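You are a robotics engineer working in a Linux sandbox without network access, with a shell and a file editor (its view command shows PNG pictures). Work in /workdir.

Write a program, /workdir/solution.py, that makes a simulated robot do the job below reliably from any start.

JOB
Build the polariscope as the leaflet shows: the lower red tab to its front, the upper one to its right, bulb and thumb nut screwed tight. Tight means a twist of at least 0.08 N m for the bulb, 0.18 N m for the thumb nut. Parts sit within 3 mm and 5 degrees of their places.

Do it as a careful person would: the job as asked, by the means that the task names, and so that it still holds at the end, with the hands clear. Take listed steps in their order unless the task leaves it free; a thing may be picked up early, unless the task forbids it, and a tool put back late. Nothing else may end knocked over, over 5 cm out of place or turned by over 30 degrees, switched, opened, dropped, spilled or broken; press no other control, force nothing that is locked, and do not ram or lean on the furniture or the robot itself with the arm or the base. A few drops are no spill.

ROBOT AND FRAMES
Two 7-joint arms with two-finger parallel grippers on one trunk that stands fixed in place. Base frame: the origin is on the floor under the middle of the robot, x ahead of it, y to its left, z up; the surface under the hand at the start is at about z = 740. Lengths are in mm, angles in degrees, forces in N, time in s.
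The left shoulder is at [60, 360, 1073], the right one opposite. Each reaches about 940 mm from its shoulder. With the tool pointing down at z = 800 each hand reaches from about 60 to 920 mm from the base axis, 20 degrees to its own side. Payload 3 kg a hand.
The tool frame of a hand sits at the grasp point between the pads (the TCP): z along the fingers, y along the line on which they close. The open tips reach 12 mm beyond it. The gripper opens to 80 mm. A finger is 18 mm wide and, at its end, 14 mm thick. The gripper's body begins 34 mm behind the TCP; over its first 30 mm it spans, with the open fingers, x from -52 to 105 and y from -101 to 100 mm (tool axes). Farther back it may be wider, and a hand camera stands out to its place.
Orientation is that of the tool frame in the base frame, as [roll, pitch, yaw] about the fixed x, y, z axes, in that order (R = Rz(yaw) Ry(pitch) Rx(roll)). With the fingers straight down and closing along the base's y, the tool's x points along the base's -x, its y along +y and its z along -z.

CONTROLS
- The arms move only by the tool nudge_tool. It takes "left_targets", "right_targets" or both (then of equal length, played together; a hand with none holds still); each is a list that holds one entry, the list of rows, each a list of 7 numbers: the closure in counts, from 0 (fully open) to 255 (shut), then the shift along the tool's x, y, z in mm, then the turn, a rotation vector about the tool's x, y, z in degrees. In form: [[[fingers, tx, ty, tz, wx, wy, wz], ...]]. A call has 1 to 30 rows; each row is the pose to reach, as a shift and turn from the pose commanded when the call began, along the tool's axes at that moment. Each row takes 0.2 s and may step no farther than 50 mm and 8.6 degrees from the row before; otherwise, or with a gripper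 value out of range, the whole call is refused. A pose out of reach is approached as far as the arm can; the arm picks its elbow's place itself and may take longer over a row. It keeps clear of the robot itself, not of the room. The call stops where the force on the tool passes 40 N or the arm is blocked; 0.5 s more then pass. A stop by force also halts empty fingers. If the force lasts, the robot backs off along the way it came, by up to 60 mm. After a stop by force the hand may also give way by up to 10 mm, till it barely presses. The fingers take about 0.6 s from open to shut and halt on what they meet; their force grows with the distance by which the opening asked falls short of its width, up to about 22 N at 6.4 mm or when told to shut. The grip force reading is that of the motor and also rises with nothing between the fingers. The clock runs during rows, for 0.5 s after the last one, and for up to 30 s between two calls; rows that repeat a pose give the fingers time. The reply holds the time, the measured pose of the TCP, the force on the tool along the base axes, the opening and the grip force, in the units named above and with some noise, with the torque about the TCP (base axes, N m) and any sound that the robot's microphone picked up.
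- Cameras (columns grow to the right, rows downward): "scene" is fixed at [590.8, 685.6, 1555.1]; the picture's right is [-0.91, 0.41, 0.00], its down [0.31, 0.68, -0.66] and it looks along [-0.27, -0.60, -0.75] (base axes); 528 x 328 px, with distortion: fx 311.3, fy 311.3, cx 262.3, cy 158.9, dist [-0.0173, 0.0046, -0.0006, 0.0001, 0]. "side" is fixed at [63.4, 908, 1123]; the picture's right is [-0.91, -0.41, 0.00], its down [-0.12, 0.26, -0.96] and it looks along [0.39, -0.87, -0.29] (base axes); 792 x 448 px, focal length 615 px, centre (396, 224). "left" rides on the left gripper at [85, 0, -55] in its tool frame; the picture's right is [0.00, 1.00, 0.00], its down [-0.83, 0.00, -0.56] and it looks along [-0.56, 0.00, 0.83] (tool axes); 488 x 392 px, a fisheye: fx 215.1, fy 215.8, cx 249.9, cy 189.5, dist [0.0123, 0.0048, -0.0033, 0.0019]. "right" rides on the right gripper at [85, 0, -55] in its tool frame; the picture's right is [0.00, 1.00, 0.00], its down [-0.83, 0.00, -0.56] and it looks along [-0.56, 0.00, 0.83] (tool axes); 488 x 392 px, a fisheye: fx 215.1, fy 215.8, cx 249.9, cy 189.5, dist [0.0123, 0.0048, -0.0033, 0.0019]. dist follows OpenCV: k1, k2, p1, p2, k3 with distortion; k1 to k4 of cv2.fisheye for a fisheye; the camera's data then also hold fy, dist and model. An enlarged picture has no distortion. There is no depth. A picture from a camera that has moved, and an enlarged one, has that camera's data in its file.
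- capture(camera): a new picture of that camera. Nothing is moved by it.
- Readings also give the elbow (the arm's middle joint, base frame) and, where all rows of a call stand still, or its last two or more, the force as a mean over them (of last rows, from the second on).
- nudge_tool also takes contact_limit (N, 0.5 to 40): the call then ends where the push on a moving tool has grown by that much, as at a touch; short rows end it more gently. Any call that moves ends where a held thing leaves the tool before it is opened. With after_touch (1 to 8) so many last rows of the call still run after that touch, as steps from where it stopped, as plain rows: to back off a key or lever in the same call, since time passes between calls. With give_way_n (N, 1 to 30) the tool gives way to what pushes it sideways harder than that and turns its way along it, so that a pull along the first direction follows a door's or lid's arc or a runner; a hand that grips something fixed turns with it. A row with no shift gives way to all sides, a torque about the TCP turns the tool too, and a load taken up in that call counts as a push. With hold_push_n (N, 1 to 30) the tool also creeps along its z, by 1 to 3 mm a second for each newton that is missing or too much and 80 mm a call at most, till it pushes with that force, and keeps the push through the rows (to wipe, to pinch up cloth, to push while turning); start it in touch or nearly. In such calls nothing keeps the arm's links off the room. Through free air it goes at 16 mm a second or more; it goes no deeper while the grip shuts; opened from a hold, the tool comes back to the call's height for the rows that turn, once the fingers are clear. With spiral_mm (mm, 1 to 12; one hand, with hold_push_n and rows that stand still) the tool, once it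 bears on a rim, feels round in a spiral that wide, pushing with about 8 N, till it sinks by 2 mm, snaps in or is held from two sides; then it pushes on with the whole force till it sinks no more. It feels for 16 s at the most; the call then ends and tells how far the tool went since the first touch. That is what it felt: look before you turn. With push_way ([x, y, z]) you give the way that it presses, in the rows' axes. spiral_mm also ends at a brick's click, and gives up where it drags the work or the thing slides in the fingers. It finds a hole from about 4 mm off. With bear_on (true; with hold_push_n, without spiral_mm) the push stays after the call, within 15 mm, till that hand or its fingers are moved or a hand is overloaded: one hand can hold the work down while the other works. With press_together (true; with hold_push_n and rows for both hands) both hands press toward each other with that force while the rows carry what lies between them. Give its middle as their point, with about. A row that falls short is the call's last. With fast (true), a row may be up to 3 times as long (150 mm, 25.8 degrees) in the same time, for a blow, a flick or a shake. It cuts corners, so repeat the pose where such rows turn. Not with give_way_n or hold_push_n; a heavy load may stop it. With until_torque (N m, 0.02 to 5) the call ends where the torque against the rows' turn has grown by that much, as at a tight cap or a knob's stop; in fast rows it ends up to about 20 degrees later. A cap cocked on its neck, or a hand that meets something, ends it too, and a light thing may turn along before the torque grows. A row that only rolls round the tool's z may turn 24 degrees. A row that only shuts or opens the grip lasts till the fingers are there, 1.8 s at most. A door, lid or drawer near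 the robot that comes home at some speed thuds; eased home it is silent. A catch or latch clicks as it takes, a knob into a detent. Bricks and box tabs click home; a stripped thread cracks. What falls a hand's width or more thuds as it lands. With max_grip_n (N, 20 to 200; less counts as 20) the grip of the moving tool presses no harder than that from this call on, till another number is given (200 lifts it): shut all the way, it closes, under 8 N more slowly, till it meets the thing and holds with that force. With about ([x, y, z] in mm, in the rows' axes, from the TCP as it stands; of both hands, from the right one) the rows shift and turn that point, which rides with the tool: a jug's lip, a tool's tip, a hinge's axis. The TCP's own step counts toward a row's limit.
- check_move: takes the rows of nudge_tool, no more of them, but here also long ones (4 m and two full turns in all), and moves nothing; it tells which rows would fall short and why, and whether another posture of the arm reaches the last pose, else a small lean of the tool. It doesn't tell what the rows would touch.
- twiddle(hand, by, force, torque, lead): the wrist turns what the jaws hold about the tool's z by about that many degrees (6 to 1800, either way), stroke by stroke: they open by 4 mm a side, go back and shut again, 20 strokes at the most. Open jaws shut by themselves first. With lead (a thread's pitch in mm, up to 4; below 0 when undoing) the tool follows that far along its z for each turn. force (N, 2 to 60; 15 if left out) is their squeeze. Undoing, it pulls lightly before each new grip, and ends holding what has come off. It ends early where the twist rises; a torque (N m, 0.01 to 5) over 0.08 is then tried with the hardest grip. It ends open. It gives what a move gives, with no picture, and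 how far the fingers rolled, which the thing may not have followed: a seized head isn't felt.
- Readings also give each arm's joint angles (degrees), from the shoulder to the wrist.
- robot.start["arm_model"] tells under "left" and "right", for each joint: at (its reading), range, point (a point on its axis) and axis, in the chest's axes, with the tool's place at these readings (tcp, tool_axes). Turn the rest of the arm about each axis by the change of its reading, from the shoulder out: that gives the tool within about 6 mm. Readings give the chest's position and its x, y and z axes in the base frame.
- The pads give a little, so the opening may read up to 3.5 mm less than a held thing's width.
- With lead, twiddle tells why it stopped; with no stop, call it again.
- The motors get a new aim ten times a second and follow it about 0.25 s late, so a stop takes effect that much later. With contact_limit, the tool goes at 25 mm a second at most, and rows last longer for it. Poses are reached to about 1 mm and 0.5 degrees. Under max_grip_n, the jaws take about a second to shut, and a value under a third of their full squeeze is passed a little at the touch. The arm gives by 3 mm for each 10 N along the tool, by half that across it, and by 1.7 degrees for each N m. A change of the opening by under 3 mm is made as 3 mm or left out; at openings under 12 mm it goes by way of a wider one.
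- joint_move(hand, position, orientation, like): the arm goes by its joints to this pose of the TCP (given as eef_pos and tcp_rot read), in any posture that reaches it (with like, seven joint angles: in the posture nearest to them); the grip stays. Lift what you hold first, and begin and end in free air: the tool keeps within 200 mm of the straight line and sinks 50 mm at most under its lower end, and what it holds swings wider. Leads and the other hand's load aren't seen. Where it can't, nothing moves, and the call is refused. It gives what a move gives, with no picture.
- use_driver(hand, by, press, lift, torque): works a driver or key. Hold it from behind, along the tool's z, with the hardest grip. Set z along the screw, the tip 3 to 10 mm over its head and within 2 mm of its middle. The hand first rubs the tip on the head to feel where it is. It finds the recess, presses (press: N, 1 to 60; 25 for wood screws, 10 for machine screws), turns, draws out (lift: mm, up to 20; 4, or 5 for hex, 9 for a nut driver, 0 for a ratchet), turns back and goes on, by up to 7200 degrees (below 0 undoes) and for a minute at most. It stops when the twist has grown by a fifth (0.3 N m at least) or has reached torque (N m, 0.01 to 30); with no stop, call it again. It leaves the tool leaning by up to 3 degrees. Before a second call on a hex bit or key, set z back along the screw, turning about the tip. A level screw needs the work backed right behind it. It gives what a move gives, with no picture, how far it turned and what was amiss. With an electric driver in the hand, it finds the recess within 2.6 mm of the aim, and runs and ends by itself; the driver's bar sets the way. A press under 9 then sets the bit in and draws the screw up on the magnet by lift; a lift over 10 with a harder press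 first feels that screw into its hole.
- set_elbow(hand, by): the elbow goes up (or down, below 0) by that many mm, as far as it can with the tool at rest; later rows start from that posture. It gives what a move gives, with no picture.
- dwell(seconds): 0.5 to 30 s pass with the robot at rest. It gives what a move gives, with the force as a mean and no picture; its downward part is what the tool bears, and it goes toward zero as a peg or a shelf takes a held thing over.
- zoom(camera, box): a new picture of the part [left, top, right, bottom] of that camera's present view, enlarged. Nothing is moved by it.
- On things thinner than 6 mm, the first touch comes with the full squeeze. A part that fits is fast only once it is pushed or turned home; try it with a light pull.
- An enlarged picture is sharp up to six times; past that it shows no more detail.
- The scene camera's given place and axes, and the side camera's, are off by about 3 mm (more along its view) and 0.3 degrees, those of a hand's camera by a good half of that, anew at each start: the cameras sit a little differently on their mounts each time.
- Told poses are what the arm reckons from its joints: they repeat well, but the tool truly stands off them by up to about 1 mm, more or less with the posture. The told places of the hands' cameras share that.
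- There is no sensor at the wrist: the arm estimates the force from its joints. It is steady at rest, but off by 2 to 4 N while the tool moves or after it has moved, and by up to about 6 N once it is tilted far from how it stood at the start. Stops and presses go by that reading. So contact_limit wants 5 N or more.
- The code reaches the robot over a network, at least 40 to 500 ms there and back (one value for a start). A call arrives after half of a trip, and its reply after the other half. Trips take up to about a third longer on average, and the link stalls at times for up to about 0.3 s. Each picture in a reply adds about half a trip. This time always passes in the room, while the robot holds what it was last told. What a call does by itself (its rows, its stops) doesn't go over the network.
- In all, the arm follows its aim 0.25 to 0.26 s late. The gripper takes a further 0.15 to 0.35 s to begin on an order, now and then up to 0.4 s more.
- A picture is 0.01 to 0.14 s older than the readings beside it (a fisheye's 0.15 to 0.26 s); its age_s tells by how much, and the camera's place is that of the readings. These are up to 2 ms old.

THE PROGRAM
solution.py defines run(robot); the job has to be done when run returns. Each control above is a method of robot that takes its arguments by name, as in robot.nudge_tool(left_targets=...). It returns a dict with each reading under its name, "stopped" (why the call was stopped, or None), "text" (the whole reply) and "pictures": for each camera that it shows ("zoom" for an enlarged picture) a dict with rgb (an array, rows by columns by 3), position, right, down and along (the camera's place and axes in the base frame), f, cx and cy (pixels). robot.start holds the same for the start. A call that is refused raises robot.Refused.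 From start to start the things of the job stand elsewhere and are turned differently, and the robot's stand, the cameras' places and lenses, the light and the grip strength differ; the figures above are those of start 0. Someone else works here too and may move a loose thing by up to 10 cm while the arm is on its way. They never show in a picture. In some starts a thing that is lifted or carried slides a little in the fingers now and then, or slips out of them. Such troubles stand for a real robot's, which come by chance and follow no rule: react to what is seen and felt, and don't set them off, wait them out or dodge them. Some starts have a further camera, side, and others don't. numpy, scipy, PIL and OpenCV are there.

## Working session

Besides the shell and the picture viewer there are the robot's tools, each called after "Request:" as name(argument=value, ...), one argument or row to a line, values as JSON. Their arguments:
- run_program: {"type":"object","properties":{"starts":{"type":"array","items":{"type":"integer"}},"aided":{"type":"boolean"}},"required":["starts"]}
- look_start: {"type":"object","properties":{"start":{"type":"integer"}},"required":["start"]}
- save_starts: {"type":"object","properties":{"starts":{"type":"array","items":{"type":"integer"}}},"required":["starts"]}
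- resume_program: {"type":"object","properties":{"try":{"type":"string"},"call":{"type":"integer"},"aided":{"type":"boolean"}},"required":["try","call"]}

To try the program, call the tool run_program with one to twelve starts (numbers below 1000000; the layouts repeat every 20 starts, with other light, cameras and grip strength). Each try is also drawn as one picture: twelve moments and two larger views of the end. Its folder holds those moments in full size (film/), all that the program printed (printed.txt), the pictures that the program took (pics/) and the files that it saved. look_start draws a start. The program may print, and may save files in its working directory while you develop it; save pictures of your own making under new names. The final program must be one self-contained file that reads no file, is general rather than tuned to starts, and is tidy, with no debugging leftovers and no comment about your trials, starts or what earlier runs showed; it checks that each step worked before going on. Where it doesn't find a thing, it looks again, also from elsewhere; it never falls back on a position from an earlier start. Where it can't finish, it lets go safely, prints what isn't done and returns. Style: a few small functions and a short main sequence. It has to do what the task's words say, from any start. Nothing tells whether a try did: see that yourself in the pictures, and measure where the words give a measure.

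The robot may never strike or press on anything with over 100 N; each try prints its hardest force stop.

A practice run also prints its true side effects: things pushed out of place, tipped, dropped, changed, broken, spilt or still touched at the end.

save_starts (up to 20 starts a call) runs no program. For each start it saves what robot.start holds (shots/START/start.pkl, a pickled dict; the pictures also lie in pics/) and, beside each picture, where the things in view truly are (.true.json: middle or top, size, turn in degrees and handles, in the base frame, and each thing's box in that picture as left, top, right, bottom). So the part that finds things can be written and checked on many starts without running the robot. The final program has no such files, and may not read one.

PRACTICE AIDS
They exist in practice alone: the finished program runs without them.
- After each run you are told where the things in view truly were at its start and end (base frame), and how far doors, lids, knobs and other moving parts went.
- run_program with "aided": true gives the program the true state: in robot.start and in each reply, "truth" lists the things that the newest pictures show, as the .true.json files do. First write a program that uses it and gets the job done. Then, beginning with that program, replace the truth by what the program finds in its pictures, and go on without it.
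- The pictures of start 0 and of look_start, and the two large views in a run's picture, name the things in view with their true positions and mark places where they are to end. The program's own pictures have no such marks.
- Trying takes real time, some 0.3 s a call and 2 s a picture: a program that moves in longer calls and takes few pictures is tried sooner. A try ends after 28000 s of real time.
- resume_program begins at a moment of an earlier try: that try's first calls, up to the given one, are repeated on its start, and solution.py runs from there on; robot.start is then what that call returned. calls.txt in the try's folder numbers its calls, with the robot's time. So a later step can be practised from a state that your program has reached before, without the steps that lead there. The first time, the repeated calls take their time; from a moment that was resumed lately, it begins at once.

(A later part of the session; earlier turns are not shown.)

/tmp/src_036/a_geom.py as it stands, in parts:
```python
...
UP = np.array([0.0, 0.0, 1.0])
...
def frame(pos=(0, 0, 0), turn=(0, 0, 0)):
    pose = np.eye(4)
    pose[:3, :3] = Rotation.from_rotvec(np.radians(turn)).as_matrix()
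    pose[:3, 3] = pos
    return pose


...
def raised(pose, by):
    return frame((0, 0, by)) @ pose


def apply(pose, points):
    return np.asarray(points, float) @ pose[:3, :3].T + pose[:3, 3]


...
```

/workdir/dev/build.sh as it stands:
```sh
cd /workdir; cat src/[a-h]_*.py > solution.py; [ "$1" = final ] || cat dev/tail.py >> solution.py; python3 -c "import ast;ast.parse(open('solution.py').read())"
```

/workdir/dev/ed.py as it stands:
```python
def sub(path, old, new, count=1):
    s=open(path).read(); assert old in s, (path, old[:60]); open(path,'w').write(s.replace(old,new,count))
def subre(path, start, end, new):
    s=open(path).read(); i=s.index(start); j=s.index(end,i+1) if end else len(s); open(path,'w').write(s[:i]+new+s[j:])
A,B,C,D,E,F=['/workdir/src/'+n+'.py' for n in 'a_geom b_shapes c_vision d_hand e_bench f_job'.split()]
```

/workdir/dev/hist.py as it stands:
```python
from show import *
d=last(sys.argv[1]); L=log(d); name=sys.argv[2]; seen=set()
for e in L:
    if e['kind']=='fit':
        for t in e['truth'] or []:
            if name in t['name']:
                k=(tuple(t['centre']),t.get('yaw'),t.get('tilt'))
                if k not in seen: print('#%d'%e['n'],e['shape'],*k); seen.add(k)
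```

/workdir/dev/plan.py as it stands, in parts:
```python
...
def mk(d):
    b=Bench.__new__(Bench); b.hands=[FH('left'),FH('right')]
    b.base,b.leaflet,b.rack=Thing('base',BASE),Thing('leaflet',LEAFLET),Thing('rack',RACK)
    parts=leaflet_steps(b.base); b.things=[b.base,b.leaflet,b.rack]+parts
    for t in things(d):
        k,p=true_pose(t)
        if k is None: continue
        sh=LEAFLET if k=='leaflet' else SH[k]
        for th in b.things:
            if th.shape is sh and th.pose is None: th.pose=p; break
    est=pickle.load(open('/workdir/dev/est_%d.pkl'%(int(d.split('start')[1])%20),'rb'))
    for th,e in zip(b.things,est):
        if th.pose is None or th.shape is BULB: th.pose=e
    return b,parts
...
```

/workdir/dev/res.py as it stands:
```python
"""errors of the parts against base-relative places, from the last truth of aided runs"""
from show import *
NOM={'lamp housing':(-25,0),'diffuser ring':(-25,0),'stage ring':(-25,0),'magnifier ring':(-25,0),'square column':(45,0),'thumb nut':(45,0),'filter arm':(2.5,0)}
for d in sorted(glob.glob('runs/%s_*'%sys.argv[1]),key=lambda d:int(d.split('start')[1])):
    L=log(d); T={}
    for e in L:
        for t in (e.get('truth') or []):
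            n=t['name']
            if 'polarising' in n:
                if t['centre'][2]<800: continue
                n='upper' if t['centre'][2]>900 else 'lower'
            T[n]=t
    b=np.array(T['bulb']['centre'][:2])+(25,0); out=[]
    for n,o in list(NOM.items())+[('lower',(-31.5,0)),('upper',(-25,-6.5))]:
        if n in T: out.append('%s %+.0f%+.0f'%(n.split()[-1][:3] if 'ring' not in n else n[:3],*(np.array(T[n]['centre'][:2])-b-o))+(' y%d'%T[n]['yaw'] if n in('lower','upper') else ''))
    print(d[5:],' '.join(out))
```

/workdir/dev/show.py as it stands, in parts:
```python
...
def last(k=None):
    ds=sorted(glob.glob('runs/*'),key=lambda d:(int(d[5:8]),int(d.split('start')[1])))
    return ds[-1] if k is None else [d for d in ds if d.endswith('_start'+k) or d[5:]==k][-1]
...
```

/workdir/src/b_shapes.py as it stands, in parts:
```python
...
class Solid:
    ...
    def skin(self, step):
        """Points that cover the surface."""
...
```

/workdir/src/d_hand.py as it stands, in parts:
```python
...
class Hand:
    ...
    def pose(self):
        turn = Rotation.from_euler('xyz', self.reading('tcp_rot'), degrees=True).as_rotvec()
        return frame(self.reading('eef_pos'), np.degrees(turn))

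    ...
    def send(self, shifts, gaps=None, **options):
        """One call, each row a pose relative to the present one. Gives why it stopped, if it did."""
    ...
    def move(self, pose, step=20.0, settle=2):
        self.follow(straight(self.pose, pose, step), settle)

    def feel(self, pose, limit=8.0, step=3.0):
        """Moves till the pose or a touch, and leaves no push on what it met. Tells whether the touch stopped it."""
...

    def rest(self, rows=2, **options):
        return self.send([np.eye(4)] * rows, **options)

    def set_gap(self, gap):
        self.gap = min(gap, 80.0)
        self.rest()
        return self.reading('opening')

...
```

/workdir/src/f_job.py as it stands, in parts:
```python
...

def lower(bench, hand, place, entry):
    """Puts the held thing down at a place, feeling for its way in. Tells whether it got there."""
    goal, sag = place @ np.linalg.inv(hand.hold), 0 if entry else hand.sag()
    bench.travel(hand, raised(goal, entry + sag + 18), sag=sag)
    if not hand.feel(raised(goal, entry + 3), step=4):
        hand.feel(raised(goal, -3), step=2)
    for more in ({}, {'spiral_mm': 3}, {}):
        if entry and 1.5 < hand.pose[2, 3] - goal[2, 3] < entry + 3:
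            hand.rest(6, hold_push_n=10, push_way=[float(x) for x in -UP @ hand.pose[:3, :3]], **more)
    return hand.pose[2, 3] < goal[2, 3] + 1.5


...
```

```bash
cd /workdir; python3 - <<'E'
import sys; sys.path.insert(0,'dev')
from ed import *
sub(D,"    def set_gap(self",'''    def bear_down(self, shifts, **options):
        """Presses down lightly while the tool goes through these shifts, given along the base's axes."""
        axes = self.pose[:3, :3]
        self.send([frame(shift @ axes) for shift in shifts], hold_push_n=10, push_way=list(map(float, -UP @ axes)), **options)

    def set_gap(self''')
sub(D,'''    def rest(self, rows=2, **options):
        return self.send([np.eye(4)] * rows, **options)

''','')
sub(D,"        self.rest()\n","        self.send([np.eye(4)] * 2)\n")
sub(F,"            hand.rest(6, hold_push_n=10, push_way=[float(x) for x in -UP @ hand.pose[:3, :3]], **more)\n",
      "            hand.bear_down(np.zeros((6, 3)), **more)\n")
sub(F,'''        hand.feel(raised(goal, -3), step=2)
''','''        hand.feel(raised(goal, -3), step=2)
    elif not entry:
        draw_level(hand, goal)
''')
sub(F,"def lower(bench",'''def draw_level(hand, goal):
    """Brings a part that has swung down in the fingers back to level, with its free end bearing on the table."""
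    overhang = 2 * (apply(goal @ hand.hold, hand.part.shape.skin.mean(0)) - goal[:3, 3]) * (1, 1, 0)
    hand.move(frame(overhang + 3 * UP) @ hand.pose)
    hand.bear_down(np.outer(np.linspace(-0.2, 1.2, 30).clip(0, 1), -overhang))


def lower(bench''')
E
grep -n "\.rest(" src/*; python3 dev/resume.py 036_start78 38 1 "left.part, left.hold, left.gap = part, np.linalg.inv(BY_FOOT[BULB][0].pose), 0; pass_over(bench, left, BY_HEAD[BULB])"
```

```text
(no output)
```

Request:
resume_program(
  try="036_start78",
  call=38,
  aided=true,
)

```text
start 78: the program ran to its end; ended at 327 s after 81 calls; force stops 0; side effects: none; picture: runs/039_start78/film.png
truly, at the start (base frame, mm): lamp housing middle [558.0, 142.0, 771.0], turned -166.0 degrees; diffuser ring middle [359.0, -52.0, 749.0], turned 68.0 degrees; polarising filter middle [367.0, 103.0, 749.0], turned -92.0 degrees; stage ring middle [458.0, 285.0, 746.0], turned 150.0 degrees; conoscope rod middle [550.0, -260.0, 779.0], turned -90.0 degrees; square column middle [550.0, -135.0, 833.0], turned -90.0 degrees; filter arm middle [435.0, 427.0, 753.0], turned -7.0 degrees; polarising filter middle [673.0, -334.0, 749.0], turned -77.0 degrees; magnifier ring middle [442.0, -135.0, 746.0], turned -89.0 degrees; bulb middle [651.0, 1.0, 753.0], turned -96.0 degrees; thumb nut middle [381.0, -173.0, 748.0], turned -83.0 degrees; parts rack middle [550.0, -200.0, 750.0], turned -90.0 degrees; sample bag middle [842.0, 415.0, 750.0], turned -96.0 degrees; polariscope base middle [520.0, 20.0, 775.0], turned -90.0 degrees; leaflet middle [804.0, 2.0, 873.0], turned -94.0 degrees
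truly, at the end (base frame, mm): lamp housing middle [558.0, 142.0, 771.0], turned -166.0 degrees; diffuser ring middle [359.0, -52.0, 749.0], turned 68.0 degrees; polarising filter middle [367.0, 103.0, 749.0], turned -92.0 degrees; stage ring middle [458.0, 285.0, 746.0], turned 150.0 degrees; conoscope rod middle [550.0, -260.0, 779.0], turned -90.0 degrees; square column middle [550.0, -135.0, 833.0], turned -90.0 degrees; filter arm middle [435.0, 427.0, 753.0], turned -7.0 degrees; polarising filter middle [673.0, -334.0, 749.0], turned -77.0 degrees; magnifier ring middle [442.0, -135.0, 746.0], turned -89.0 degrees; bulb middle [495.0, 20.0, 801.0], turned 57.0 degrees; thumb nut middle [381.0, -173.0, 748.0], turned -83.0 degrees; parts rack middle [550.0, -200.0, 750.0], turned -90.0 degrees
first: it has swung round in the fingers
bulb: the bulb has come down in an unknown way
bulb True
```

```bash
cd /workdir; python3 dev/show.py c 039_start78 11 22 | cut -c1-190; python3 dev/hist.py 039_start78 bulb | head -5
```

```text
runs/039_start78
   #11 r 8  [399.8, -449.8, 1039.9] F [0.3, -0.5, 0.0] Tz 0.0 o 40.9 
#11 t128 put_away left
   #12 l 24  [441.0, 153.9, 889.3] F [-0.4, -0.9, -0.2] Tz -0.02 o 12.2 
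   #13 l 10  [430.1, 180.3, 802.4] F [-0.1, 0.2, -1.4] Tz 0.1 o 12.2 
   #14 l 12 {'contact_limit': 8.0} [431.4, 180.1, 801.9] F [-2.9, 0.1, -0.9] Tz 0.04 o 12.2 stopped in row 3 (left hand): the force on the tool changed by as much
   #15 l 5  [476.3, 180.0, 805.2] F [-1.0, 0.1, -1.6] Tz 0.13 o 12.2 
   #16 l 30 {'hold_push_n': 10} [431.0, 179.4, 770.7] F [-1.6, 0.0, -0.5] Tz 0.07 o 12.2 
   #17 l 2  [430.8, 179.4, 769.5] F [-1.3, -0.8, -0.6] Tz 0.1 o 27.1 
   #18 l 8  [431.2, 180.0, 1040.6] F [-0.1, 0.4, -1.7] Tz -0.01 o 27.1 
   #19 l 15  [580.6, 129.7, 1059.0] F [0.6, -0.4, -2.2] Tz -0.08 o 79.9 
   #21 l 13  [580.6, 379.6, 1060.0] F [-1.1, -2.0, -2.1] Tz -0.08 o 79.9 
#8 BULB (481.0, -6.0, 987.0) -59.0 116
#30 BULB (456.0, 180.0, 753.0) -89.0 90
#41 BULB (495.0, 10.0, 1012.0) 73.0 52
#51 BASE (516.0, 41.0, 841.0) 54.0 1
#79 BULB (495.0, 20.0, 801.0) 57.0 0
```

```bash
cd /workdir; python3 dev/show.py c 038_start78 12 16 | cut -c1-190; python3 - <<'E'
import sys; sys.path.insert(0,'/workdir/dev')
from show import *
for r in ('038_start78','039_start78'):
    for e in log(last(r)):
        if e['kind']=='call' and e['n'] in (13,14): print(r,e['n'],e['t'],e['reply']['stopped'],e['reply']['left_joint angles'],e['reply']['left_elbow'])
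from ed import *
sub(F,'''    hand.bear_down(np.outer(np.linspace(-0.2, 1.2, 30).clip(0, 1), -overhang))
''','''    hand.bear_down(np.outer(np.linspace(-0.2, 1.2, 30).clip(0, 1), -overhang))
    hand.feel(raised(goal, -3), step=2)
''')
E
python3 dev/resume.py 036_start77 186 1 "part.trail=[part.pose]; part.pose=None; bench.survey()"
```

```text
runs/038_start78
   #12 l 24  [441.1, 154.0, 889.4] F [-1.6, -0.3, -0.6] Tz 0.02 o 12.2 
   #13 l 10  [429.9, 180.2, 802.9] F [-0.2, 0.2, -1.5] Tz 0.06 o 12.2 
   #14 l 12 {'contact_limit': 8.0} [430.2, 179.9, 801.4] F [-1.5, 0.0, -1.4] Tz 0.03 o 12.2 stopped in row 2 (left hand): the force on the tool changed by as much
   #15 l 2  [430.2, 179.9, 801.4] F [-1.3, 0.1, -1.2] Tz -0.01 o 27.1 
   #16 l 7  [429.6, 180.3, 1039.9] F [-0.1, -0.9, -2.0] Tz 0.06 o 27.1 
038_start78 13 137.1 None [-2.8, 14.6, 24.1, 152.2, -22.0, 15.9, 41.9] [214.0, 334.0, 1360.0]
038_start78 14 138.3 stopped in row 2 (left hand): the force on the tool changed by as much as was asked; the commanded pose now lies on the row's line, as far along as the tool got [-2.5, 14.9, 23.7, 152.1, -22.4, 15.8, 42.2] [215.9, 334.0, 1359.0]
039_start78 13 137.0 None [-3.9, 14.8, 24.8, 152.3, -23.6, 15.4, 42.5] [215.2, 335.9, 1359.0]
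039_start78 14 138.3 stopped in row 3 (left hand): the force on the tool changed by as much as was asked; the commanded pose now lies on the row's line, as far along as the tool got [-3.6, 15.0, 24.5, 152.1, -23.6, 15.4, 43.0] [216.0, 336.0, 1359.1]
```

Request:
resume_program(
  try="036_start77",
  call=186,
  aided=true,
)

```text
start 77: the program ran to its end; ended at 678 s after 47 calls; force stops 0; side effects: none; picture: runs/040_start77/film.png
truly, at the start (base frame, mm): lamp housing middle [601.0, 116.0, 771.0], turned -150.0 degrees; diffuser ring middle [471.0, 131.0, 749.0], turned 154.0 degrees; polarising filter middle [365.0, 186.0, 749.0], turned -174.0 degrees; stage ring middle [630.0, 237.0, 746.0], turned -88.0 degrees; conoscope rod middle [559.0, -300.0, 779.0], turned -82.0 degrees; square column middle [541.0, -176.0, 833.0], turned -82.0 degrees; filter arm middle [491.0, 274.0, 753.0], turned 122.0 degrees; polarising filter middle [379.0, -189.0, 749.0], turned 17.0 degrees; magnifier ring middle [374.0, -444.0, 746.0], turned -5.0 degrees; bulb middle [550.0, -240.0, 772.0], turned -82.0 degrees; thumb nut middle [470.0, -412.0, 748.0], turned -37.0 degrees; parts rack middle [550.0, -240.0, 750.0], turned -82.0 degrees; polariscope base middle [520.0, -30.0, 775.0], turned -90.0 degrees; leaflet middle [812.0, -4.0, 873.0], turned -95.0 degrees; sample bag middle [842.0, 365.0, 750.0], turned -96.0 degrees
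truly, at the end (base frame, mm): lamp housing middle [495.0, -30.0, 805.0], turned -165.0 degrees; diffuser ring middle [495.0, -31.0, 839.0], turned 139.0 degrees; polarising filter middle [365.0, 186.0, 749.0], turned -174.0 degrees; stage ring middle [495.0, -30.0, 860.0], turned -119.0 degrees; conoscope rod middle [458.0, -73.0, 807.0], turned 15.0 degrees; square column middle [564.0, -30.0, 861.0], turned -90.0 degrees; filter arm middle [521.0, -30.0, 928.0], turned -90.0 degrees; polarising filter middle [489.0, -30.0, 851.0], turned -90.0 degrees; magnifier ring middle [374.0, -444.0, 746.0], turned -5.0 degrees; bulb middle [495.0, -30.0, 801.0], turned -161.0 degrees; thumb nut middle [470.0, -412.0, 748.0], turned -37.0 degrees; parts rack middle [550.0, -241.0, 750.0], turned -82.0 degrees
filter arm: it stood on its edge
filter arm True
```

```bash
cd /workdir; sh dev/build.sh; tail -8 solution.py | cut -c1-80; cp -r src /tmp/src_041
```

```text
_RANDOM_DROPS = 0
_run2 = run
def run(robot):
    if _RANDOM_DROPS:
        rng = np.random.default_rng(int(robot.start['pictures']['left']['rgb'][:
        names = ['bulb', 'lamp housing', 'diffuser', 'lower filter', 'stage', 'r
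        _DROP.update({str(n): round(rng.uniform(0.15, 0.9), 2) for n in rng.choi
    _run2(robot)
```

Request:
run_program(
  starts=[80,81,82,83,84,85,86,87,88,89,90,91],
  aided=true,
)

```text
start 80: the program ran to its end; ended at 684 s after 291 calls; force stops 0; side effects: none; picture: runs/041_start80/film.png
truly, at the start (base frame, mm): lamp housing middle [310.0, 74.0, 771.0], turned 14.0 degrees; diffuser ring middle [471.0, 254.0, 749.0], turned 77.0 degrees; polarising filter middle [549.0, 109.0, 749.0], turned 47.0 degrees; stage ring middle [358.0, 214.0, 746.0], turned -137.0 degrees; conoscope rod middle [516.0, -331.0, 779.0], turned -80.0 degrees; square column middle [495.0, -208.0, 833.0], turned -80.0 degrees; filter arm middle [459.0, 405.0, 753.0], turned -2.0 degrees; polarising filter middle [283.0, -36.0, 749.0], turned -179.0 degrees; magnifier ring middle [328.0, -325.0, 746.0], turned 165.0 degrees; bulb middle [399.0, -134.0, 753.0], turned 98.0 degrees; thumb nut middle [272.0, -220.0, 748.0], turned 24.0 degrees; parts rack middle [506.0, -272.0, 750.0], turned -80.0 degrees; leaflet middle [735.0, 9.0, 873.0], turned -89.0 degrees; sample bag middle [792.0, 365.0, 750.0], turned -96.0 degrees; polariscope base middle [470.0, -30.0, 775.0], turned -90.0 degrees
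truly, at the end (base frame, mm): lamp housing middle [444.0, -30.0, 805.0], turned -1.0 degrees; diffuser ring middle [443.0, -30.0, 839.0], turned 47.0 degrees; polarising filter middle [443.0, -37.0, 936.0], turned 1.0 degrees; stage ring middle [443.0, -31.0, 860.0], turned -151.0 degrees; conoscope rod middle [407.0, -74.0, 807.0], turned 15.0 degrees; square column middle [513.0, -30.0, 861.0], turned -90.0 degrees; filter arm middle [470.0, -30.0, 928.0], turned -90.0 degrees; polarising filter middle [436.0, -30.0, 851.0], turned -90.0 degrees; magnifier ring middle [443.0, -30.0, 945.0], turned -165.0 degrees; bulb middle [444.0, -30.0, 801.0], turned 4.0 degrees; thumb nut middle [512.0, -30.0, 950.0], turned -138.0 degrees; parts rack middle [506.0, -272.0, 750.0], turned -80.0 degrees

start 81: the program ran to its end; ended at 692 s after 286 calls; force stops 0; side effects: none; picture: runs/041_start81/film.png
truly, at the start (base frame, mm): lamp housing middle [507.0, 83.0, 771.0], turned -178.0 degrees; diffuser ring middle [633.0, 203.0, 749.0], turned 134.0 degrees; polarising filter middle [391.0, 125.0, 749.0], turned -14.0 degrees; stage ring middle [289.0, 95.0, 746.0], turned -126.0 degrees; conoscope rod middle [524.0, -345.0, 779.0], turned -98.0 degrees; square column middle [541.0, -221.0, 833.0], turned -98.0 degrees; filter arm middle [408.0, 295.0, 753.0], turned -109.0 degrees; polarising filter middle [326.0, -212.0, 749.0], turned -4.0 degrees; magnifier ring middle [293.0, -23.0, 746.0], turned -103.0 degrees; bulb middle [440.0, -168.0, 753.0], turned 116.0 degrees; thumb nut middle [414.0, -250.0, 748.0], turned -125.0 degrees; leaflet middle [710.0, -149.0, 873.0], turned -94.0 degrees; parts rack middle [532.0, -285.0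, 750.0], turned -98.0 degrees; polariscope base middle [470.0, -30.0, 775.0], turned -90.0 degrees; sample bag middle [792.0, 365.0, 750.0], turned -96.0 degrees
truly, at the end (base frame, mm): lamp housing middle [444.0, -30.0, 805.0], turned -148.0 degrees; diffuser ring middle [444.0, -31.0, 839.0], turned 104.0 degrees; polarising filter middle [443.0, -35.0, 936.0], turned 0.0 degrees; stage ring middle [444.0, -30.0, 860.0], turned -141.0 degrees; conoscope rod middle [406.0, -72.0, 807.0], turned -75.0 degrees; square column middle [513.0, -29.0, 861.0], turned -90.0 degrees; filter arm middle [470.0, -29.0, 929.0], turned -90.0 degrees; polarising filter middle [438.0, -30.0, 851.0], turned -91.0 degrees; magnifier ring middle [443.0, -29.0, 945.0], turned -104.0 degrees; bulb middle [444.0, -30.0, 801.0], turned -30.0 degrees; thumb nut middle [512.0, -29.0, 950.0], turned 59.0 degrees; parts rack middle [532.0, -285.0, 750.0], turned -98.0 degrees

start 82: the program ran to its end; ended at 762 s after 307 calls; force stops 0; side effects: none; picture: runs/041_start82/film.png
truly, at the start (base frame, mm): lamp housing middle [653.0, 8.0, 771.0], turned -174.0 degrees; diffuser ring middle [435.0, 276.0, 749.0], turned 65.0 degrees; polarising filter middle [594.0, 299.0, 749.0], turned 65.0 degrees; stage ring middle [613.0, 126.0, 746.0], turned 96.0 degrees; conoscope rod middle [624.0, -289.0, 779.0], turned -87.0 degrees; square column middle [617.0, -164.0, 833.0], turned -87.0 degrees; filter arm middle [620.0, 404.0, 753.0], turned -78.0 degrees; polarising filter middle [363.0, 109.0, 749.0], turned -82.0 degrees; magnifier ring middle [352.0, -27.0, 746.0], turned 84.0 degrees; bulb middle [452.0, -143.0, 753.0], turned -101.0 degrees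; thumb nut middle [549.0, -268.0, 748.0], turned -155.0 degrees; parts rack middle [620.0, -229.0, 750.0], turned -87.0 degrees; leaflet middle [811.0, -63.0, 873.0], turned -93.0 degrees; polariscope base middle [520.0, -30.0, 775.0], turned -90.0 degrees; sample bag middle [842.0, 365.0, 750.0], turned -96.0 degrees
truly, at the end (base frame, mm): lamp housing middle [495.0, -30.0, 805.0], turned -175.0 degrees; diffuser ring middle [495.0, -29.0, 839.0], turned 35.0 degrees; polarising filter middle [493.0, -36.0, 936.0], turned 0.0 degrees; stage ring middle [495.0, -29.0, 861.0], turned 81.0 degrees; conoscope rod middle [457.0, -73.0, 807.0], turned -75.0 degrees; square column middle [563.0, -30.0, 861.0], turned -90.0 degrees; filter arm middle [520.0, -30.0, 928.0], turned -90.0 degrees; polarising filter middle [488.0, -30.0, 851.0], turned -90.0 degrees; magnifier ring middle [493.0, -30.0, 945.0], turned 84.0 degrees; bulb middle [494.0, -30.0, 801.0], turned 95.0 degrees; thumb nut middle [562.0, -30.0, 950.0], turned 27.0 degrees; parts rack middle [620.0, -229.0, 750.0], turned -87.0 degrees
bulb: the bulb is not where it was

start 83: the program ran to its end; ended at 709 s after 266 calls; force stops 0; side effects: none; picture: runs/041_start83/film.png
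truly, at the start (base frame, mm): lamp housing middle [712.0, 78.0, 771.0], turned -90.0 degrees; diffuser ring middle [686.0, 215.0, 749.0], turned -24.0 degrees; polarising filter middle [644.0, -11.0, 749.0], turned 173.0 degrees; stage ring middle [443.0, 200.0, 746.0], turned 118.0 degrees; conoscope rod middle [596.0, -425.0, 779.0], turned -74.0 degrees; square column middle [560.0, -305.0, 833.0], turned -74.0 degrees; filter arm middle [342.0, 196.0, 753.0], turned -160.0 degrees; polarising filter middle [539.0, 30.0, 749.0], turned -58.0 degrees; magnifier ring middle [397.0, -419.0, 746.0], turned 168.0 degrees; bulb middle [579.0, -368.0, 772.0], turned -74.0 degrees; thumb nut middle [458.0, -492.0, 748.0], turned -70.0 degrees; polariscope base middle [520.0, -130.0, 775.0], turned -90.0 degrees; parts rack middle [579.0, -368.0, 750.0], turned -74.0 degrees; leaflet middle [799.0, -220.0, 873.0], turned -89.0 degrees
truly, at the end (base frame, mm): lamp housing middle [495.0, -130.0, 805.0], turned -105.0 degrees; diffuser ring middle [495.0, -131.0, 839.0], turned -54.0 degrees; polarising filter middle [488.0, -130.0, 851.0], turned -89.0 degrees; stage ring middle [495.0, -130.0, 860.0], turned 98.0 degrees; conoscope rod middle [457.0, -173.0, 807.0], turned 16.0 degrees; square column middle [563.0, -130.0, 861.0], turned -90.0 degrees; filter arm middle [520.0, -130.0, 928.0], turned -90.0 degrees; polarising filter middle [494.0, -136.0, 936.0], turned -1.0 degrees; magnifier ring middle [494.0, -129.0, 945.0], turned -148.0 degrees; bulb middle [494.0, -130.0, 801.0], turned -12.0 degrees; thumb nut middle [562.0, -130.0, 950.0], turned 149.0 degrees; parts rack middle [578.0, -368.0, 750.0], turned -74.0 degrees; polariscope base middle [519.0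, -130.0, 775.0], turned -90.0 degrees
stage: the stage is not where it was

start 84: the program ran to its end; ended at 701 s after 269 calls; force stops 0; side effects: none; picture: runs/041_start84/film.png
truly, at the start (base frame, mm): lamp housing middle [476.0, -46.0, 771.0], turned 176.0 degrees; diffuser ring middle [418.0, 226.0, 749.0], turned -155.0 degrees; polarising filter middle [508.0, 70.0, 749.0], turned 87.0 degrees; stage ring middle [610.0, 89.0, 746.0], turned -4.0 degrees; conoscope rod middle [647.0, -331.0, 779.0], turned -73.0 degrees; square column middle [609.0, -212.0, 833.0], turned -73.0 degrees; filter arm middle [629.0, 235.0, 753.0], turned -47.0 degrees; polarising filter middle [479.0, -134.0, 749.0], turned -86.0 degrees; magnifier ring middle [678.0, -474.0, 746.0], turned -129.0 degrees; bulb middle [629.0, -274.0, 772.0], turned -73.0 degrees; thumb nut middle [573.0, -500.0, 748.0], turned -2.0 degrees; polariscope base middle [620.0, -80.0, 775.0], turned -90.0 degrees; parts rack middle [629.0, -274.0, 750.0], turned -73.0 degrees; leaflet middle [857.0, -98.0, 873.0], turned -81.0 degrees
truly, at the end (base frame, mm): lamp housing middle [595.0, -80.0, 805.0], turned 176.0 degrees; diffuser ring middle [594.0, -80.0, 839.0], turned 175.0 degrees; polarising filter middle [594.0, -87.0, 936.0], turned -2.0 degrees; stage ring middle [594.0, -80.0, 861.0], turned -19.0 degrees; conoscope rod middle [558.0, -123.0, 807.0], turned 16.0 degrees; square column middle [664.0, -80.0, 861.0], turned -90.0 degrees; filter arm middle [621.0, -80.0, 928.0], turned -90.0 degrees; polarising filter middle [588.0, -80.0, 851.0], turned -90.0 degrees; magnifier ring middle [594.0, -81.0, 945.0], turned -83.0 degrees; bulb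 middle [595.0, -80.0, 801.0], turned -10.0 degrees; thumb nut middle [663.0, -80.0, 950.0], turned -141.0 degrees; parts rack middle [629.0, -274.0, 750.0], turned -73.0 degrees

start 85: the program ran to its end; ended at 815 s after 321 calls; force stops 0; side effects: none; picture: runs/041_start85/film.png
truly, at the start (base frame, mm): lamp housing middle [713.0, 253.0, 771.0], turned 137.0 degrees; diffuser ring middle [485.0, 263.0, 749.0], turned 115.0 degrees; polarising filter middle [540.0, 146.0, 749.0], turned 166.0 degrees; stage ring middle [405.0, 46.0, 746.0], turned -72.0 degrees; conoscope rod middle [615.0, -324.0, 779.0], turned -82.0 degrees; square column middle [597.0, -201.0, 833.0], turned -82.0 degrees; filter arm middle [625.0, 428.0, 753.0], turned 119.0 degrees; polarising filter middle [367.0, -137.0, 749.0], turned -114.0 degrees; magnifier ring middle [425.0, -389.0, 746.0], turned -61.0 degrees; bulb middle [637.0, -126.0, 753.0], turned 25.0 degrees; thumb nut middle [422.0, -294.0, 748.0], turned 14.0 degrees; parts rack middle [606.0, -265.0, 750.0], turned -82.0 degrees; polariscope base middle [570.0, -30.0, 775.0], turned -90.0 degrees; leaflet middle [844.0, -113.0, 873.0], turned -91.0 degrees; sample bag middle [892.0, 365.0, 750.0], turned -96.0 degrees
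truly, at the end (base frame, mm): lamp housing middle [544.0, -31.0, 805.0], turned 107.0 degrees; diffuser ring middle [544.0, -32.0, 839.0], turned 85.0 degrees; polarising filter middle [544.0, -38.0, 936.0], turned 1.0 degrees; stage ring middle [545.0, -32.0, 860.0], turned -72.0 degrees; conoscope rod middle [508.0, -75.0, 807.0], turned 15.0 degrees; square column middle [614.0, -30.0, 861.0], turned -89.0 degrees; filter arm middle [571.0, -31.0, 928.0], turned -89.0 degrees; polarising filter middle [538.0, -32.0, 851.0], turned -89.0 degrees; magnifier ring middle [545.0, -32.0, 945.0], turned -30.0 degrees; bulb middle [545.0, -31.0, 801.0], turned 10.0 degrees; thumb nut middle [613.0, -30.0, 950.0], turned -153.0 degrees; parts rack middle [606.0, -265.0, 750.0], turned -82.0 degrees

start 86: the program ran to its end; ended at 663 s after 263 calls; force stops 0; side effects: none; picture: runs/041_start86/film.png
truly, at the start (base frame, mm): lamp housing middle [660.0, 167.0, 771.0], turned -17.0 degrees; diffuser ring middle [669.0, 258.0, 749.0], turned -161.0 degrees; polarising filter middle [508.0, 163.0, 749.0], turned -108.0 degrees; stage ring middle [550.0, 306.0, 746.0], turned -87.0 degrees; conoscope rod middle [601.0, -224.0, 779.0], turned -103.0 degrees; square column middle [629.0, -102.0, 833.0], turned -103.0 degrees; filter arm middle [702.0, 360.0, 753.0], turned 74.0 degrees; polarising filter middle [417.0, -39.0, 749.0], turned -141.0 degrees; magnifier ring middle [734.0, -253.0, 746.0], turned -28.0 degrees; bulb middle [614.0, -166.0, 772.0], turned -103.0 degrees; thumb nut middle [483.0, -360.0, 748.0], turned 137.0 degrees; parts rack middle [614.0, -166.0, 750.0], turned -103.0 degrees; polariscope base middle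 [620.0, 20.0, 775.0], turned -90.0 degrees
truly, at the end (base frame, mm): lamp housing middle [594.0, 20.0, 805.0], turned -32.0 degrees; diffuser ring middle [594.0, 20.0, 839.0], turned -176.0 degrees; polarising filter middle [593.0, 14.0, 936.0], turned -2.0 degrees; stage ring middle [594.0, 20.0, 860.0], turned -117.0 degrees; conoscope rod middle [557.0, -23.0, 807.0], turned -60.0 degrees; square column middle [664.0, 20.0, 861.0], turned -90.0 degrees; filter arm middle [620.0, 20.0, 928.0], turned -90.0 degrees; polarising filter middle [587.0, 20.0, 851.0], turned -90.0 degrees; magnifier ring middle [594.0, 20.0, 946.0], turned -14.0 degrees; bulb middle [594.0, 20.0, 801.0], turned 5.0 degrees; thumb nut middle [662.0, 20.0, 950.0], turned -20.0 degrees

start 87: the program ran to its end; ended at 698 s after 277 calls; force stops 0; side effects: none; picture: runs/041_start87/film.png
truly, at the start (base frame, mm): lamp housing middle [439.0, -50.0, 771.0], turned -48.0 degrees; diffuser ring middle [679.0, 177.0, 749.0], turned 159.0 degrees; polarising filter middle [447.0, 180.0, 749.0], turned -164.0 degrees; stage ring middle [438.0, 356.0, 746.0], turned -101.0 degrees; conoscope rod middle [698.0, -267.0, 779.0], turned -79.0 degrees; square column middle [675.0, -144.0, 833.0], turned -79.0 degrees; filter arm middle [659.0, 454.0, 753.0], turned 58.0 degrees; polarising filter middle [516.0, -191.0, 749.0], turned 142.0 degrees; magnifier ring middle [675.0, -401.0, 746.0], turned 43.0 degrees; bulb middle [687.0, -208.0, 772.0], turned -79.0 degrees; thumb nut middle [512.0, -354.0, 748.0], turned 1.0 degrees; parts rack middle [687.0, -208.0, 750.0], turned -79.0 degrees; polariscope base middle [620.0, 20.0, 775.0], turned -90.0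 degrees; leaflet middle [879.0, 6.0, 873.0], turned -84.0 degrees
truly, at the end (base frame, mm): lamp housing middle [594.0, 20.0, 805.0], turned -63.0 degrees; diffuser ring middle [593.0, 20.0, 839.0], turned 142.0 degrees; polarising filter middle [587.0, 20.0, 852.0], turned -90.0 degrees; stage ring middle [594.0, 20.0, 861.0], turned -131.0 degrees; conoscope rod middle [558.0, -23.0, 807.0], turned 15.0 degrees; square column middle [664.0, 20.0, 861.0], turned -90.0 degrees; filter arm middle [621.0, 20.0, 928.0], turned -90.0 degrees; polarising filter middle [594.0, 14.0, 936.0], turned 0.0 degrees; magnifier ring middle [594.0, 21.0, 945.0], turned 73.0 degrees; bulb middle [595.0, 20.0, 801.0], turned -176.0 degrees; thumb nut middle [663.0, 20.0, 950.0], turned -140.0 degrees
thumb nut: the thumb nut is not where it was

start 88: the program ran to its end; ended at 771 s after 323 calls; force stops 0; side effects: none; picture: runs/041_start88/film.png
truly, at the start (base frame, mm): lamp housing middle [614.0, 248.0, 771.0], turned -109.0 degrees; diffuser ring middle [371.0, 107.0, 749.0], turned 4.0 degrees; polarising filter middle [518.0, 201.0, 749.0], turned 9.0 degrees; stage ring middle [641.0, 139.0, 746.0], turned 91.0 degrees; conoscope rod middle [600.0, -275.0, 779.0], turned -90.0 degrees; square column middle [600.0, -150.0, 833.0], turned -90.0 degrees; filter arm middle [404.0, 313.0, 753.0], turned -104.0 degrees; polarising filter middle [607.0, -392.0, 749.0], turned 162.0 degrees; magnifier ring middle [405.0, -360.0, 746.0], turned 151.0 degrees; bulb middle [519.0, -123.0, 753.0], turned -137.0 degrees; thumb nut middle [485.0, -240.0, 748.0], turned 78.0 degrees; parts rack middle [600.0, -215.0, 750.0], turned -90.0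 degrees; polariscope base middle [570.0, 20.0, 775.0], turned -90.0 degrees; leaflet middle [817.0, 8.0, 873.0], turned -83.0 degrees
truly, at the end (base frame, mm): lamp housing middle [544.0, 20.0, 805.0], turned -123.0 degrees; diffuser ring middle [544.0, 19.0, 839.0], turned 24.0 degrees; polarising filter middle [544.0, 14.0, 936.0], turned 1.0 degrees; stage ring middle [545.0, 20.0, 860.0], turned 29.0 degrees; conoscope rod middle [507.0, -23.0, 807.0], turned -75.0 degrees; square column middle [614.0, 20.0, 861.0], turned -90.0 degrees; filter arm middle [571.0, 20.0, 928.0], turned -90.0 degrees; polarising filter middle [538.0, 19.0, 851.0], turned -89.0 degrees; magnifier ring middle [544.0, 20.0, 945.0], turned -164.0 degrees; bulb middle [545.0, 20.0, 801.0], turned -51.0 degrees; thumb nut middle [613.0, 20.0, 950.0], turned -97.0 degrees; parts rack middle [600.0, -215.0, 750.0], turned -90.0 degrees
diffuser: it slipped out of the fingers

start 89: the program ran to its end; ended at 655 s after 261 calls; force stops 0; side effects: none; picture: runs/041_start89/film.png
truly, at the start (base frame, mm): lamp housing middle [648.0, 296.0, 771.0], turned 130.0 degrees; diffuser ring middle [385.0, 283.0, 749.0], turned 68.0 degrees; polarising filter middle [379.0, 42.0, 749.0], turned -59.0 degrees; stage ring middle [506.0, 100.0, 746.0], turned 32.0 degrees; conoscope rod middle [530.0, -271.0, 779.0], turned -66.0 degrees; square column middle [479.0, -157.0, 833.0], turned -66.0 degrees; filter arm middle [527.0, 308.0, 753.0], turned 164.0 degrees; polarising filter middle [346.0, -59.0, 749.0], turned 175.0 degrees; magnifier ring middle [630.0, -318.0, 746.0], turned -39.0 degrees; bulb middle [505.0, -216.0, 772.0], turned -66.0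 degrees; thumb nut middle [433.0, -440.0, 748.0], turned 176.0 degrees; parts rack middle [505.0, -216.0, 750.0], turned -66.0 degrees; leaflet middle [748.0, -28.0, 873.0], turned -88.0 degrees; polariscope base middle [520.0, -30.0, 775.0], turned -90.0 degrees; sample bag middle [842.0, 365.0, 750.0], turned -96.0 degrees
truly, at the end (base frame, mm): lamp housing middle [495.0, -30.0, 805.0], turned 100.0 degrees; diffuser ring middle [494.0, -30.0, 839.0], turned 38.0 degrees; polarising filter middle [494.0, -37.0, 936.0], turned -2.0 degrees; stage ring middle [495.0, -30.0, 860.0], turned 47.0 degrees; conoscope rod middle [458.0, -74.0, 807.0], turned 14.0 degrees; square column middle [564.0, -30.0, 861.0], turned -90.0 degrees; filter arm middle [521.0, -30.0, 928.0], turned -90.0 degrees; polarising filter middle [488.0, -30.0, 851.0], turned -90.0 degrees; magnifier ring middle [494.0, -30.0, 945.0], turned -23.0 degrees; bulb middle [495.0, -30.0, 801.0], turned -10.0 degrees; thumb nut middle [563.0, -30.0, 950.0], turned 32.0 degrees; parts rack middle [505.0, -216.0, 750.0], turned -66.0 degrees

start 90: the program ran to its end; ended at 744 s after 308 calls; force stops 0; side effects: none; picture: runs/041_start90/film.png
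truly, at the start (base frame, mm): lamp housing middle [549.0, 50.0, 771.0], turned 33.0 degrees; diffuser ring middle [477.0, 195.0, 749.0], turned -11.0 degrees; polarising filter middle [350.0, -26.0, 749.0], turned 43.0 degrees; stage ring middle [313.0, 197.0, 746.0], turned 91.0 degrees; conoscope rod middle [549.0, -372.0, 779.0], turned -91.0 degrees; square column middle [552.0, -247.0, 833.0], turned -91.0 degrees; filter arm middle [539.0, 309.0, 753.0], turned 83.0 degrees; polarising filter middle [416.0, -201.0, 749.0], turned 161.0 degrees; magnifier ring middle [353.0, -383.0, 746.0], turned 12.0 degrees; bulb middle [543.0, -191.0, 753.0], turned -94.0 degrees; thumb nut middle [439.0, -398.0, 748.0], turned -34.0 degrees; leaflet middle [798.0, -103.0, 873.0], turned -86.0 degrees; sample bag middle [842.0, 315.0, 750.0], turned -96.0 degrees; parts rack middle [550.0, -312.0, 750.0], turned -91.0 degrees; polariscope base middle [520.0, -80.0, 775.0], turned -90.0 degrees; sample bag middle [850.0, 440.0, 750.0], turned -83.0 degrees
truly, at the end (base frame, mm): lamp housing middle [494.0, -81.0, 805.0], turned 18.0 degrees; diffuser ring middle [495.0, -81.0, 839.0], turned -41.0 degrees; polarising filter middle [494.0, -87.0, 936.0], turned 0.0 degrees; stage ring middle [494.0, -81.0, 860.0], turned 61.0 degrees; conoscope rod middle [457.0, -124.0, 807.0], turned 15.0 degrees; square column middle [564.0, -80.0, 861.0], turned -90.0 degrees; filter arm middle [521.0, -80.0, 928.0], turned -90.0 degrees; polarising filter middle [488.0, -81.0, 851.0], turned -89.0 degrees; magnifier ring middle [494.0, -80.0, 945.0], turned 41.0 degrees; bulb middle [495.0, -80.0, 801.0], turned 80.0 degrees; thumb nut middle [563.0, -80.0, 950.0], turned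 156.0 degrees; parts rack middle [551.0, -313.0, 750.0], turned -91.0 degrees

start 91: the program ran to its end; ended at 655 s after 289 calls; force stops 0; side effects: none; picture: runs/041_start91/film.png
truly, at the start (base frame, mm): lamp housing middle [507.0, 212.0, 771.0], turned -116.0 degrees; diffuser ring middle [592.0, 95.0, 749.0], turned 68.0 degrees; polarising filter middle [340.0, 94.0, 749.0], turned 8.0 degrees; stage ring middle [398.0, 225.0, 746.0], turned 48.0 degrees; conoscope rod middle [613.0, -346.0, 779.0], turned -84.0 degrees; square column middle [600.0, -222.0, 833.0], turned -84.0 degrees; filter arm middle [646.0, 216.0, 753.0], turned 94.0 degrees; polarising filter middle [503.0, -366.0, 749.0], turned 81.0 degrees; magnifier ring middle [321.0, -205.0, 746.0], turned 135.0 degrees; bulb middle [537.0, -150.0, 753.0], turned -93.0 degrees; thumb nut middle [438.0, -217.0, 748.0], turned 109.0 degrees; polariscope base middle [520.0, -30.0, 775.0], turned -90.0 degrees; parts rack middle [607.0, -286.0, 750.0], turned -84.0 degrees
truly, at the end (base frame, mm): lamp housing middle [495.0, -30.0, 805.0], turned -146.0 degrees; diffuser ring middle [495.0, -30.0, 839.0], turned 98.0 degrees; polarising filter middle [489.0, -29.0, 851.0], turned -90.0 degrees; stage ring middle [495.0, -29.0, 860.0], turned 18.0 degrees; conoscope rod middle [457.0, -73.0, 807.0], turned 0.0 degrees; square column middle [564.0, -30.0, 861.0], turned -90.0 degrees; filter arm middle [521.0, -30.0, 928.0], turned -90.0 degrees; polarising filter middle [494.0, -36.0, 936.0], turned 0.0 degrees; magnifier ring middle [494.0, -29.0, 945.0], turned 134.0 degrees; bulb middle [495.0, -30.0, 801.0], turned -50.0 degrees; thumb nut middle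 [563.0, -30.0, 950.0], turned -64.0 degrees; parts rack middle [607.0, -286.0, 750.0], turned -84.0 degrees
```

```bash
cd /workdir; python3 dev/strokes.py nut 041 | cut -c1-95; python3 dev/strokes.py bulb 041 | cut -c1-60; python3 dev/res.py 041
```

```text
041_start80  1815 + 14! 124! 25! 9! =1989 [(950.0, 0, -137.0), (929.0, 0, -89.0)] dz200.9
041_start81  1815 + 165 8! 2! =1991 [(950.0, 1, 59.0), (929.0, 1, -90.0)] dz201.3
041_start82  1815 + 156! 25! 2! =1999 [(950.0, 0, 28.0), (929.0, 0, -89.0)] dz201.7
041_start83  1815 + 162! 15! 15! =2008 [(950.0, 1, 149.0), (929.0, 1, -90.0)] dz201.4
041_start84  1815 + 58! 8! 25! 74! 3! 5! =1990 [(950.0, 0, -141.0), (929.0, 0, -89.0)] dz202.0
041_start85  1815 + 165 5! 18! =2003 [(950.0, 1, -153.0), (929.0, 1, -89.0)] dz201.6
041_start86  1815 + 165 16! 18! =2015 [(950.0, 1, -20.0), (929.0, 1, -90.0)] dz201.4
041_start87  1815 + 165 3! 3! =1986 [(950.0, 1, -140.0), (929.0, 1, -90.0)] dz202.6
041_start88  1815 + 165 10! 4! =1995 [(950.0, 0, -97.0), (929.0, 0, -90.0)] dz201.9
041_start89  1815 + 165 6! 2! =1989 [(950.0, 0, 32.0), (929.0, 0, -89.0)] dz202.0
041_start90  1815 + 48! 156! 6! 9! =2036 [(950.0, 0, 157.0), (929.0, 0, -89.0)] dz201.8
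041_start91  1815 + 164 5! 8! =1994 [(950.0, 1, -64.0), (929.0, 1, -90.0)] dz201.4
041_start80  990 + 86! 3! 4! =1084 [(801.0, 4.0)] dz34.1
041_start81  990 + 90! 2! 4! =1087 [(801.0, -30.0)] dz34.7
041_start82  990 + 38! 43! 4! 5! =1082 [(801.0, 95.0)] dz34.
041_start83  990 + 91! 1! 2! =1085 [(801.0, -12.0)] dz34.7
041_start84  990 + 88! 1! 6! =1087 [(801.0, -10.0)] dz34.7
041_start85  990 + 73! 6! 7! 5! =1082 [(801.0, 10.0)] dz34.6
041_start86  899 + 150 27! 2! =1080 [(801.0, 5.0)] dz34.1
041_start87  990 + 15! 77! 5! 2! =1089 [(801.0, -176.0)] dz3
041_start88  990 + 26! 59! 3! 2! =1082 [(801.0, -51.0)] dz35
041_start89  959 + 111! 6! 7! =1085 [(801.0, -10.0)] dz34.7
041_start90  990 + 78! 3! 8! =1080 [(801.0, 81.0)] dz34.5
041_start91  990 + 88! 2! 5! =1085 [(801.0, -50.0)] dz35.2
041_start80 hou +0+0 dif -1+0 sta -1-1 mag -1+0 col -1+0 nut -2+0 arm -2+0 low -2+0 y-90 upp -1-0 y1
041_start81 hou +0+0 dif +0-1 sta +0+0 mag -1+1 col -1+1 nut -2+1 arm -2+1 low +0+0 y-91 upp -1+2 y0
041_start82 hou +1+0 dif +1+1 sta +1+1 mag -1+0 col -1+0 nut -2+0 arm -2+0 low +0+0 y-90 upp -1+0 y0
041_start83 hou +1+0 dif +1-1 sta +1+0 mag +0+1 col -1+0 nut -2+0 arm -2+0 low +0+0 y-89 upp +0+0 y-1
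041_start84 hou +0+0 dif -1+0 sta -1+0 mag -1-1 col -1+0 nut -2+0 arm -2+0 low -0+0 y-90 upp -1-0 y-2
041_start85 hou -1+0 dif -1-1 sta +0-1 mag +0-1 col -1+1 nut -2+1 arm -2+0 low -0-1 y-89 upp -1-0 y1
041_start86 hou +0+0 dif +0+0 sta +0+0 mag +0+0 col +0+0 nut -2+0 arm -2+0 low -0+0 y-90 upp -1+0 y-2
041_start87 hou -1+0 dif -2+0 sta -1+0 mag -1+1 col -1+0 nut -2+0 arm -2+0 low -2+0 y-90 upp -1+0 y0
041_start88 hou -1+0 dif -1-1 sta +0+0 mag -1+0 col -1+0 nut -2+0 arm -2+0 low -0-1 y-89 upp -1+0 y1
041_start89 hou +0+0 dif -1+0 sta +0+0 mag -1+0 col -1+0 nut -2+0 arm -2+0 low -0+0 y-90 upp -1-0 y-2
041_start90 hou -1-1 dif +0-1 sta -1-1 mag -1+0 col -1+0 nut -2+0 arm -2+0 low -0-1 y-89 upp -1-0 y0
041_start91 hou +0+0 dif +0+0 sta +0+1 mag -1+1 col -1+0 nut -2+0 arm -2+0 low +0+1 y-90 upp -1+0 y0
```

```bash
cd /workdir; sh dev/build.sh final; python3 - <<'E'
import ast,re,collections
s=open('solution.py').read(); t=ast.parse(s)
words=collections.Counter(re.findall(r'[A-Za-z_]\w*',s))
defs=set()
for n in ast.walk(t):
    if isinstance(n,(ast.FunctionDef,ast.ClassDef)): defs.add(n.name)
    if isinstance(n,ast.Name) and isinstance(n.ctx,ast.Store): defs.add(n.id)
    if isinstance(n,ast.Attribute) and isinstance(n.ctx,ast.Store): defs.add(n.attr)
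    if isinstance(n,ast.alias): defs.add((n.asname or n.name))
    if isinstance(n,ast.arg): defs.add(n.arg)
print('unused',[d for d in defs if words[d]<2])
for i,l in enumerate(s.split('\n'),1):
    if len(l)>120: print(i,len(l),l.strip()[:125])
print(len(s.split('\n')), re.findall(r'(?i)truth|pickle|open\(|debug|todo|trial',s))
print(sorted([(n.end_lineno-n.lineno+1,n.name) for n in ast.walk(t) if isinstance(n,ast.FunctionDef)])[-6:])
E
sed -n '/^def draw_level/,/^def easiest/p;/^def topple/,/^# ---/p' src/f_job.py
```

```text
unused ['run']
594 121 self.mount = between(self.pose, frame(self.lens['position'], np.degrees(Rotation.from_matrix(axes).as_rotvec())))
653 126 self.send([frame(shift @ axes) for shift in shifts], hold_push_n=10, push_way=list(map(float, -UP @ axes)), **options)
840 121 spare = [min(room.headroom(apply(pose, cloud), 14), room.link_room(Posture(hand.side, pose))) for pose in across]
843 122 across = [raised(pose, max(max(*needed[:i + foresight], least) - pose[2, 3], 0)) for i, pose in enumerate(across)]
929 124 options += [standing(views, shape, hole, 1.5) for hole in holes if room.headroom(apply(hole, [30 * UP]), 8) > 0]
933 124 """Poses that a part may have after a fall: resting on other things, on its edge, or standing where it came down."""
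1027 121 HOUSING: lying_grips(HOUSING, [10], (0, -15), [0]), COLUMN: lying_grips(COLUMN, (60, 80, 100), (0, -15), [0])}
1028 122 BY_HEAD = {shape: Grip(shape, tool((0, 0, z), 180)) for shape, z in ((BULB, 40), (HOUSING, 44), (ROD, 62), (COLUMN, 157))}
1147 121 options = [(room.cost(hand.side, place @ grip, gap) + np.linalg.norm((place @ grip - hand.pose)[:2, 3]) / 250, place)
1197 121 total = choose(room, bench.hands, part.any_grips(), part.pose)[0] + np.linalg.norm(shift) / 100 + 2.5 * len(gone)
1544 []
[(18, 'pass_over'), (20, '__init__'), (26, 'clearing'), (26, 'refine'), (26, 'sightings'), (29, 'screw')]
def draw_level(hand, goal):
    """Brings a part that has swung down in the fingers back to level, with its free end bearing on the table."""
    overhang = 2 * (apply(goal @ hand.hold, hand.part.shape.skin.mean(0)) - goal[:3, 3]) * (1, 1, 0)
    hand.move(frame(overhang + 3 * UP) @ hand.pose)
    hand.bear_down(np.outer(np.linspace(-0.2, 1.2, 30).clip(0, 1), -overhang))
    hand.feel(raised(goal, -3), step=2)


def lower(bench, hand, place, entry):
    """Puts the held thing down at a place, feeling for its way in. Tells whether it got there."""
    goal, sag = place @ np.linalg.inv(hand.hold), 0 if entry else hand.sag()
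    bench.travel(hand, raised(goal, entry + sag + 18), sag=sag)
    if not hand.feel(raised(goal, entry + 3), step=4):
        hand.feel(raised(goal, -3), step=2)
    elif not entry:
        draw_level(hand, goal)
    for more in ({}, {'spiral_mm': 3}, {}):
        if entry and 1.5 < hand.pose[2, 3] - goal[2, 3] < entry + 3:
            hand.bear_down(np.zeros((6, 3)), **more)
    return hand.pose[2, 3] < goal[2, 3] + 1.5


def put_down(bench, hand, place, entry=0):
    """Lets the held part go at a place, or over it where it touches too soon."""
    part, there = hand.part, lower(bench, hand, place, entry)
    let_go(hand)
    if not there:
        part.trail = [part.pose]
        raise Lost(f'the {part.name} has come down in an unknown way')


def easiest(room, hand, places, extra=lambda place: 0):
def topple(bench, part):
    """Pushes a part that stands on its edge over onto its foot, with shut fingers, and finds it anew."""
    points, room = apply(part.pose, part.shape.skin), Room(bench.others(part))
    top, way = points[points[:, 2] > points[:, 2].max() - 1].mean(0), -unit(part.pose[:3, 2] * (1, 1, 0))
    sweeps = [(hand, [tool(top + k * way, bearing(way) + turn, tilt) for k in (-34, 14)])
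              for hand in bench.hands for turn in range(0, 360, 90) for tilt in TILTS]
    cost, hand, (start, end) = min([(sum(room.cost(hand.side, pose, 0) for pose in sweep), hand, sweep)
                                    for hand, sweep in sweeps], key=first)
    part.misses.append(part.pose)
    if cost < np.inf:
        bench.use(hand).set_gap(0)
        bench.travel(hand, raised(start, 25))
        if not hand.feel(start):
            hand.feel(end)
    raise Lost('it stood on its edge')


# ---------------------------------------------------------------- the leaflet's steps
```

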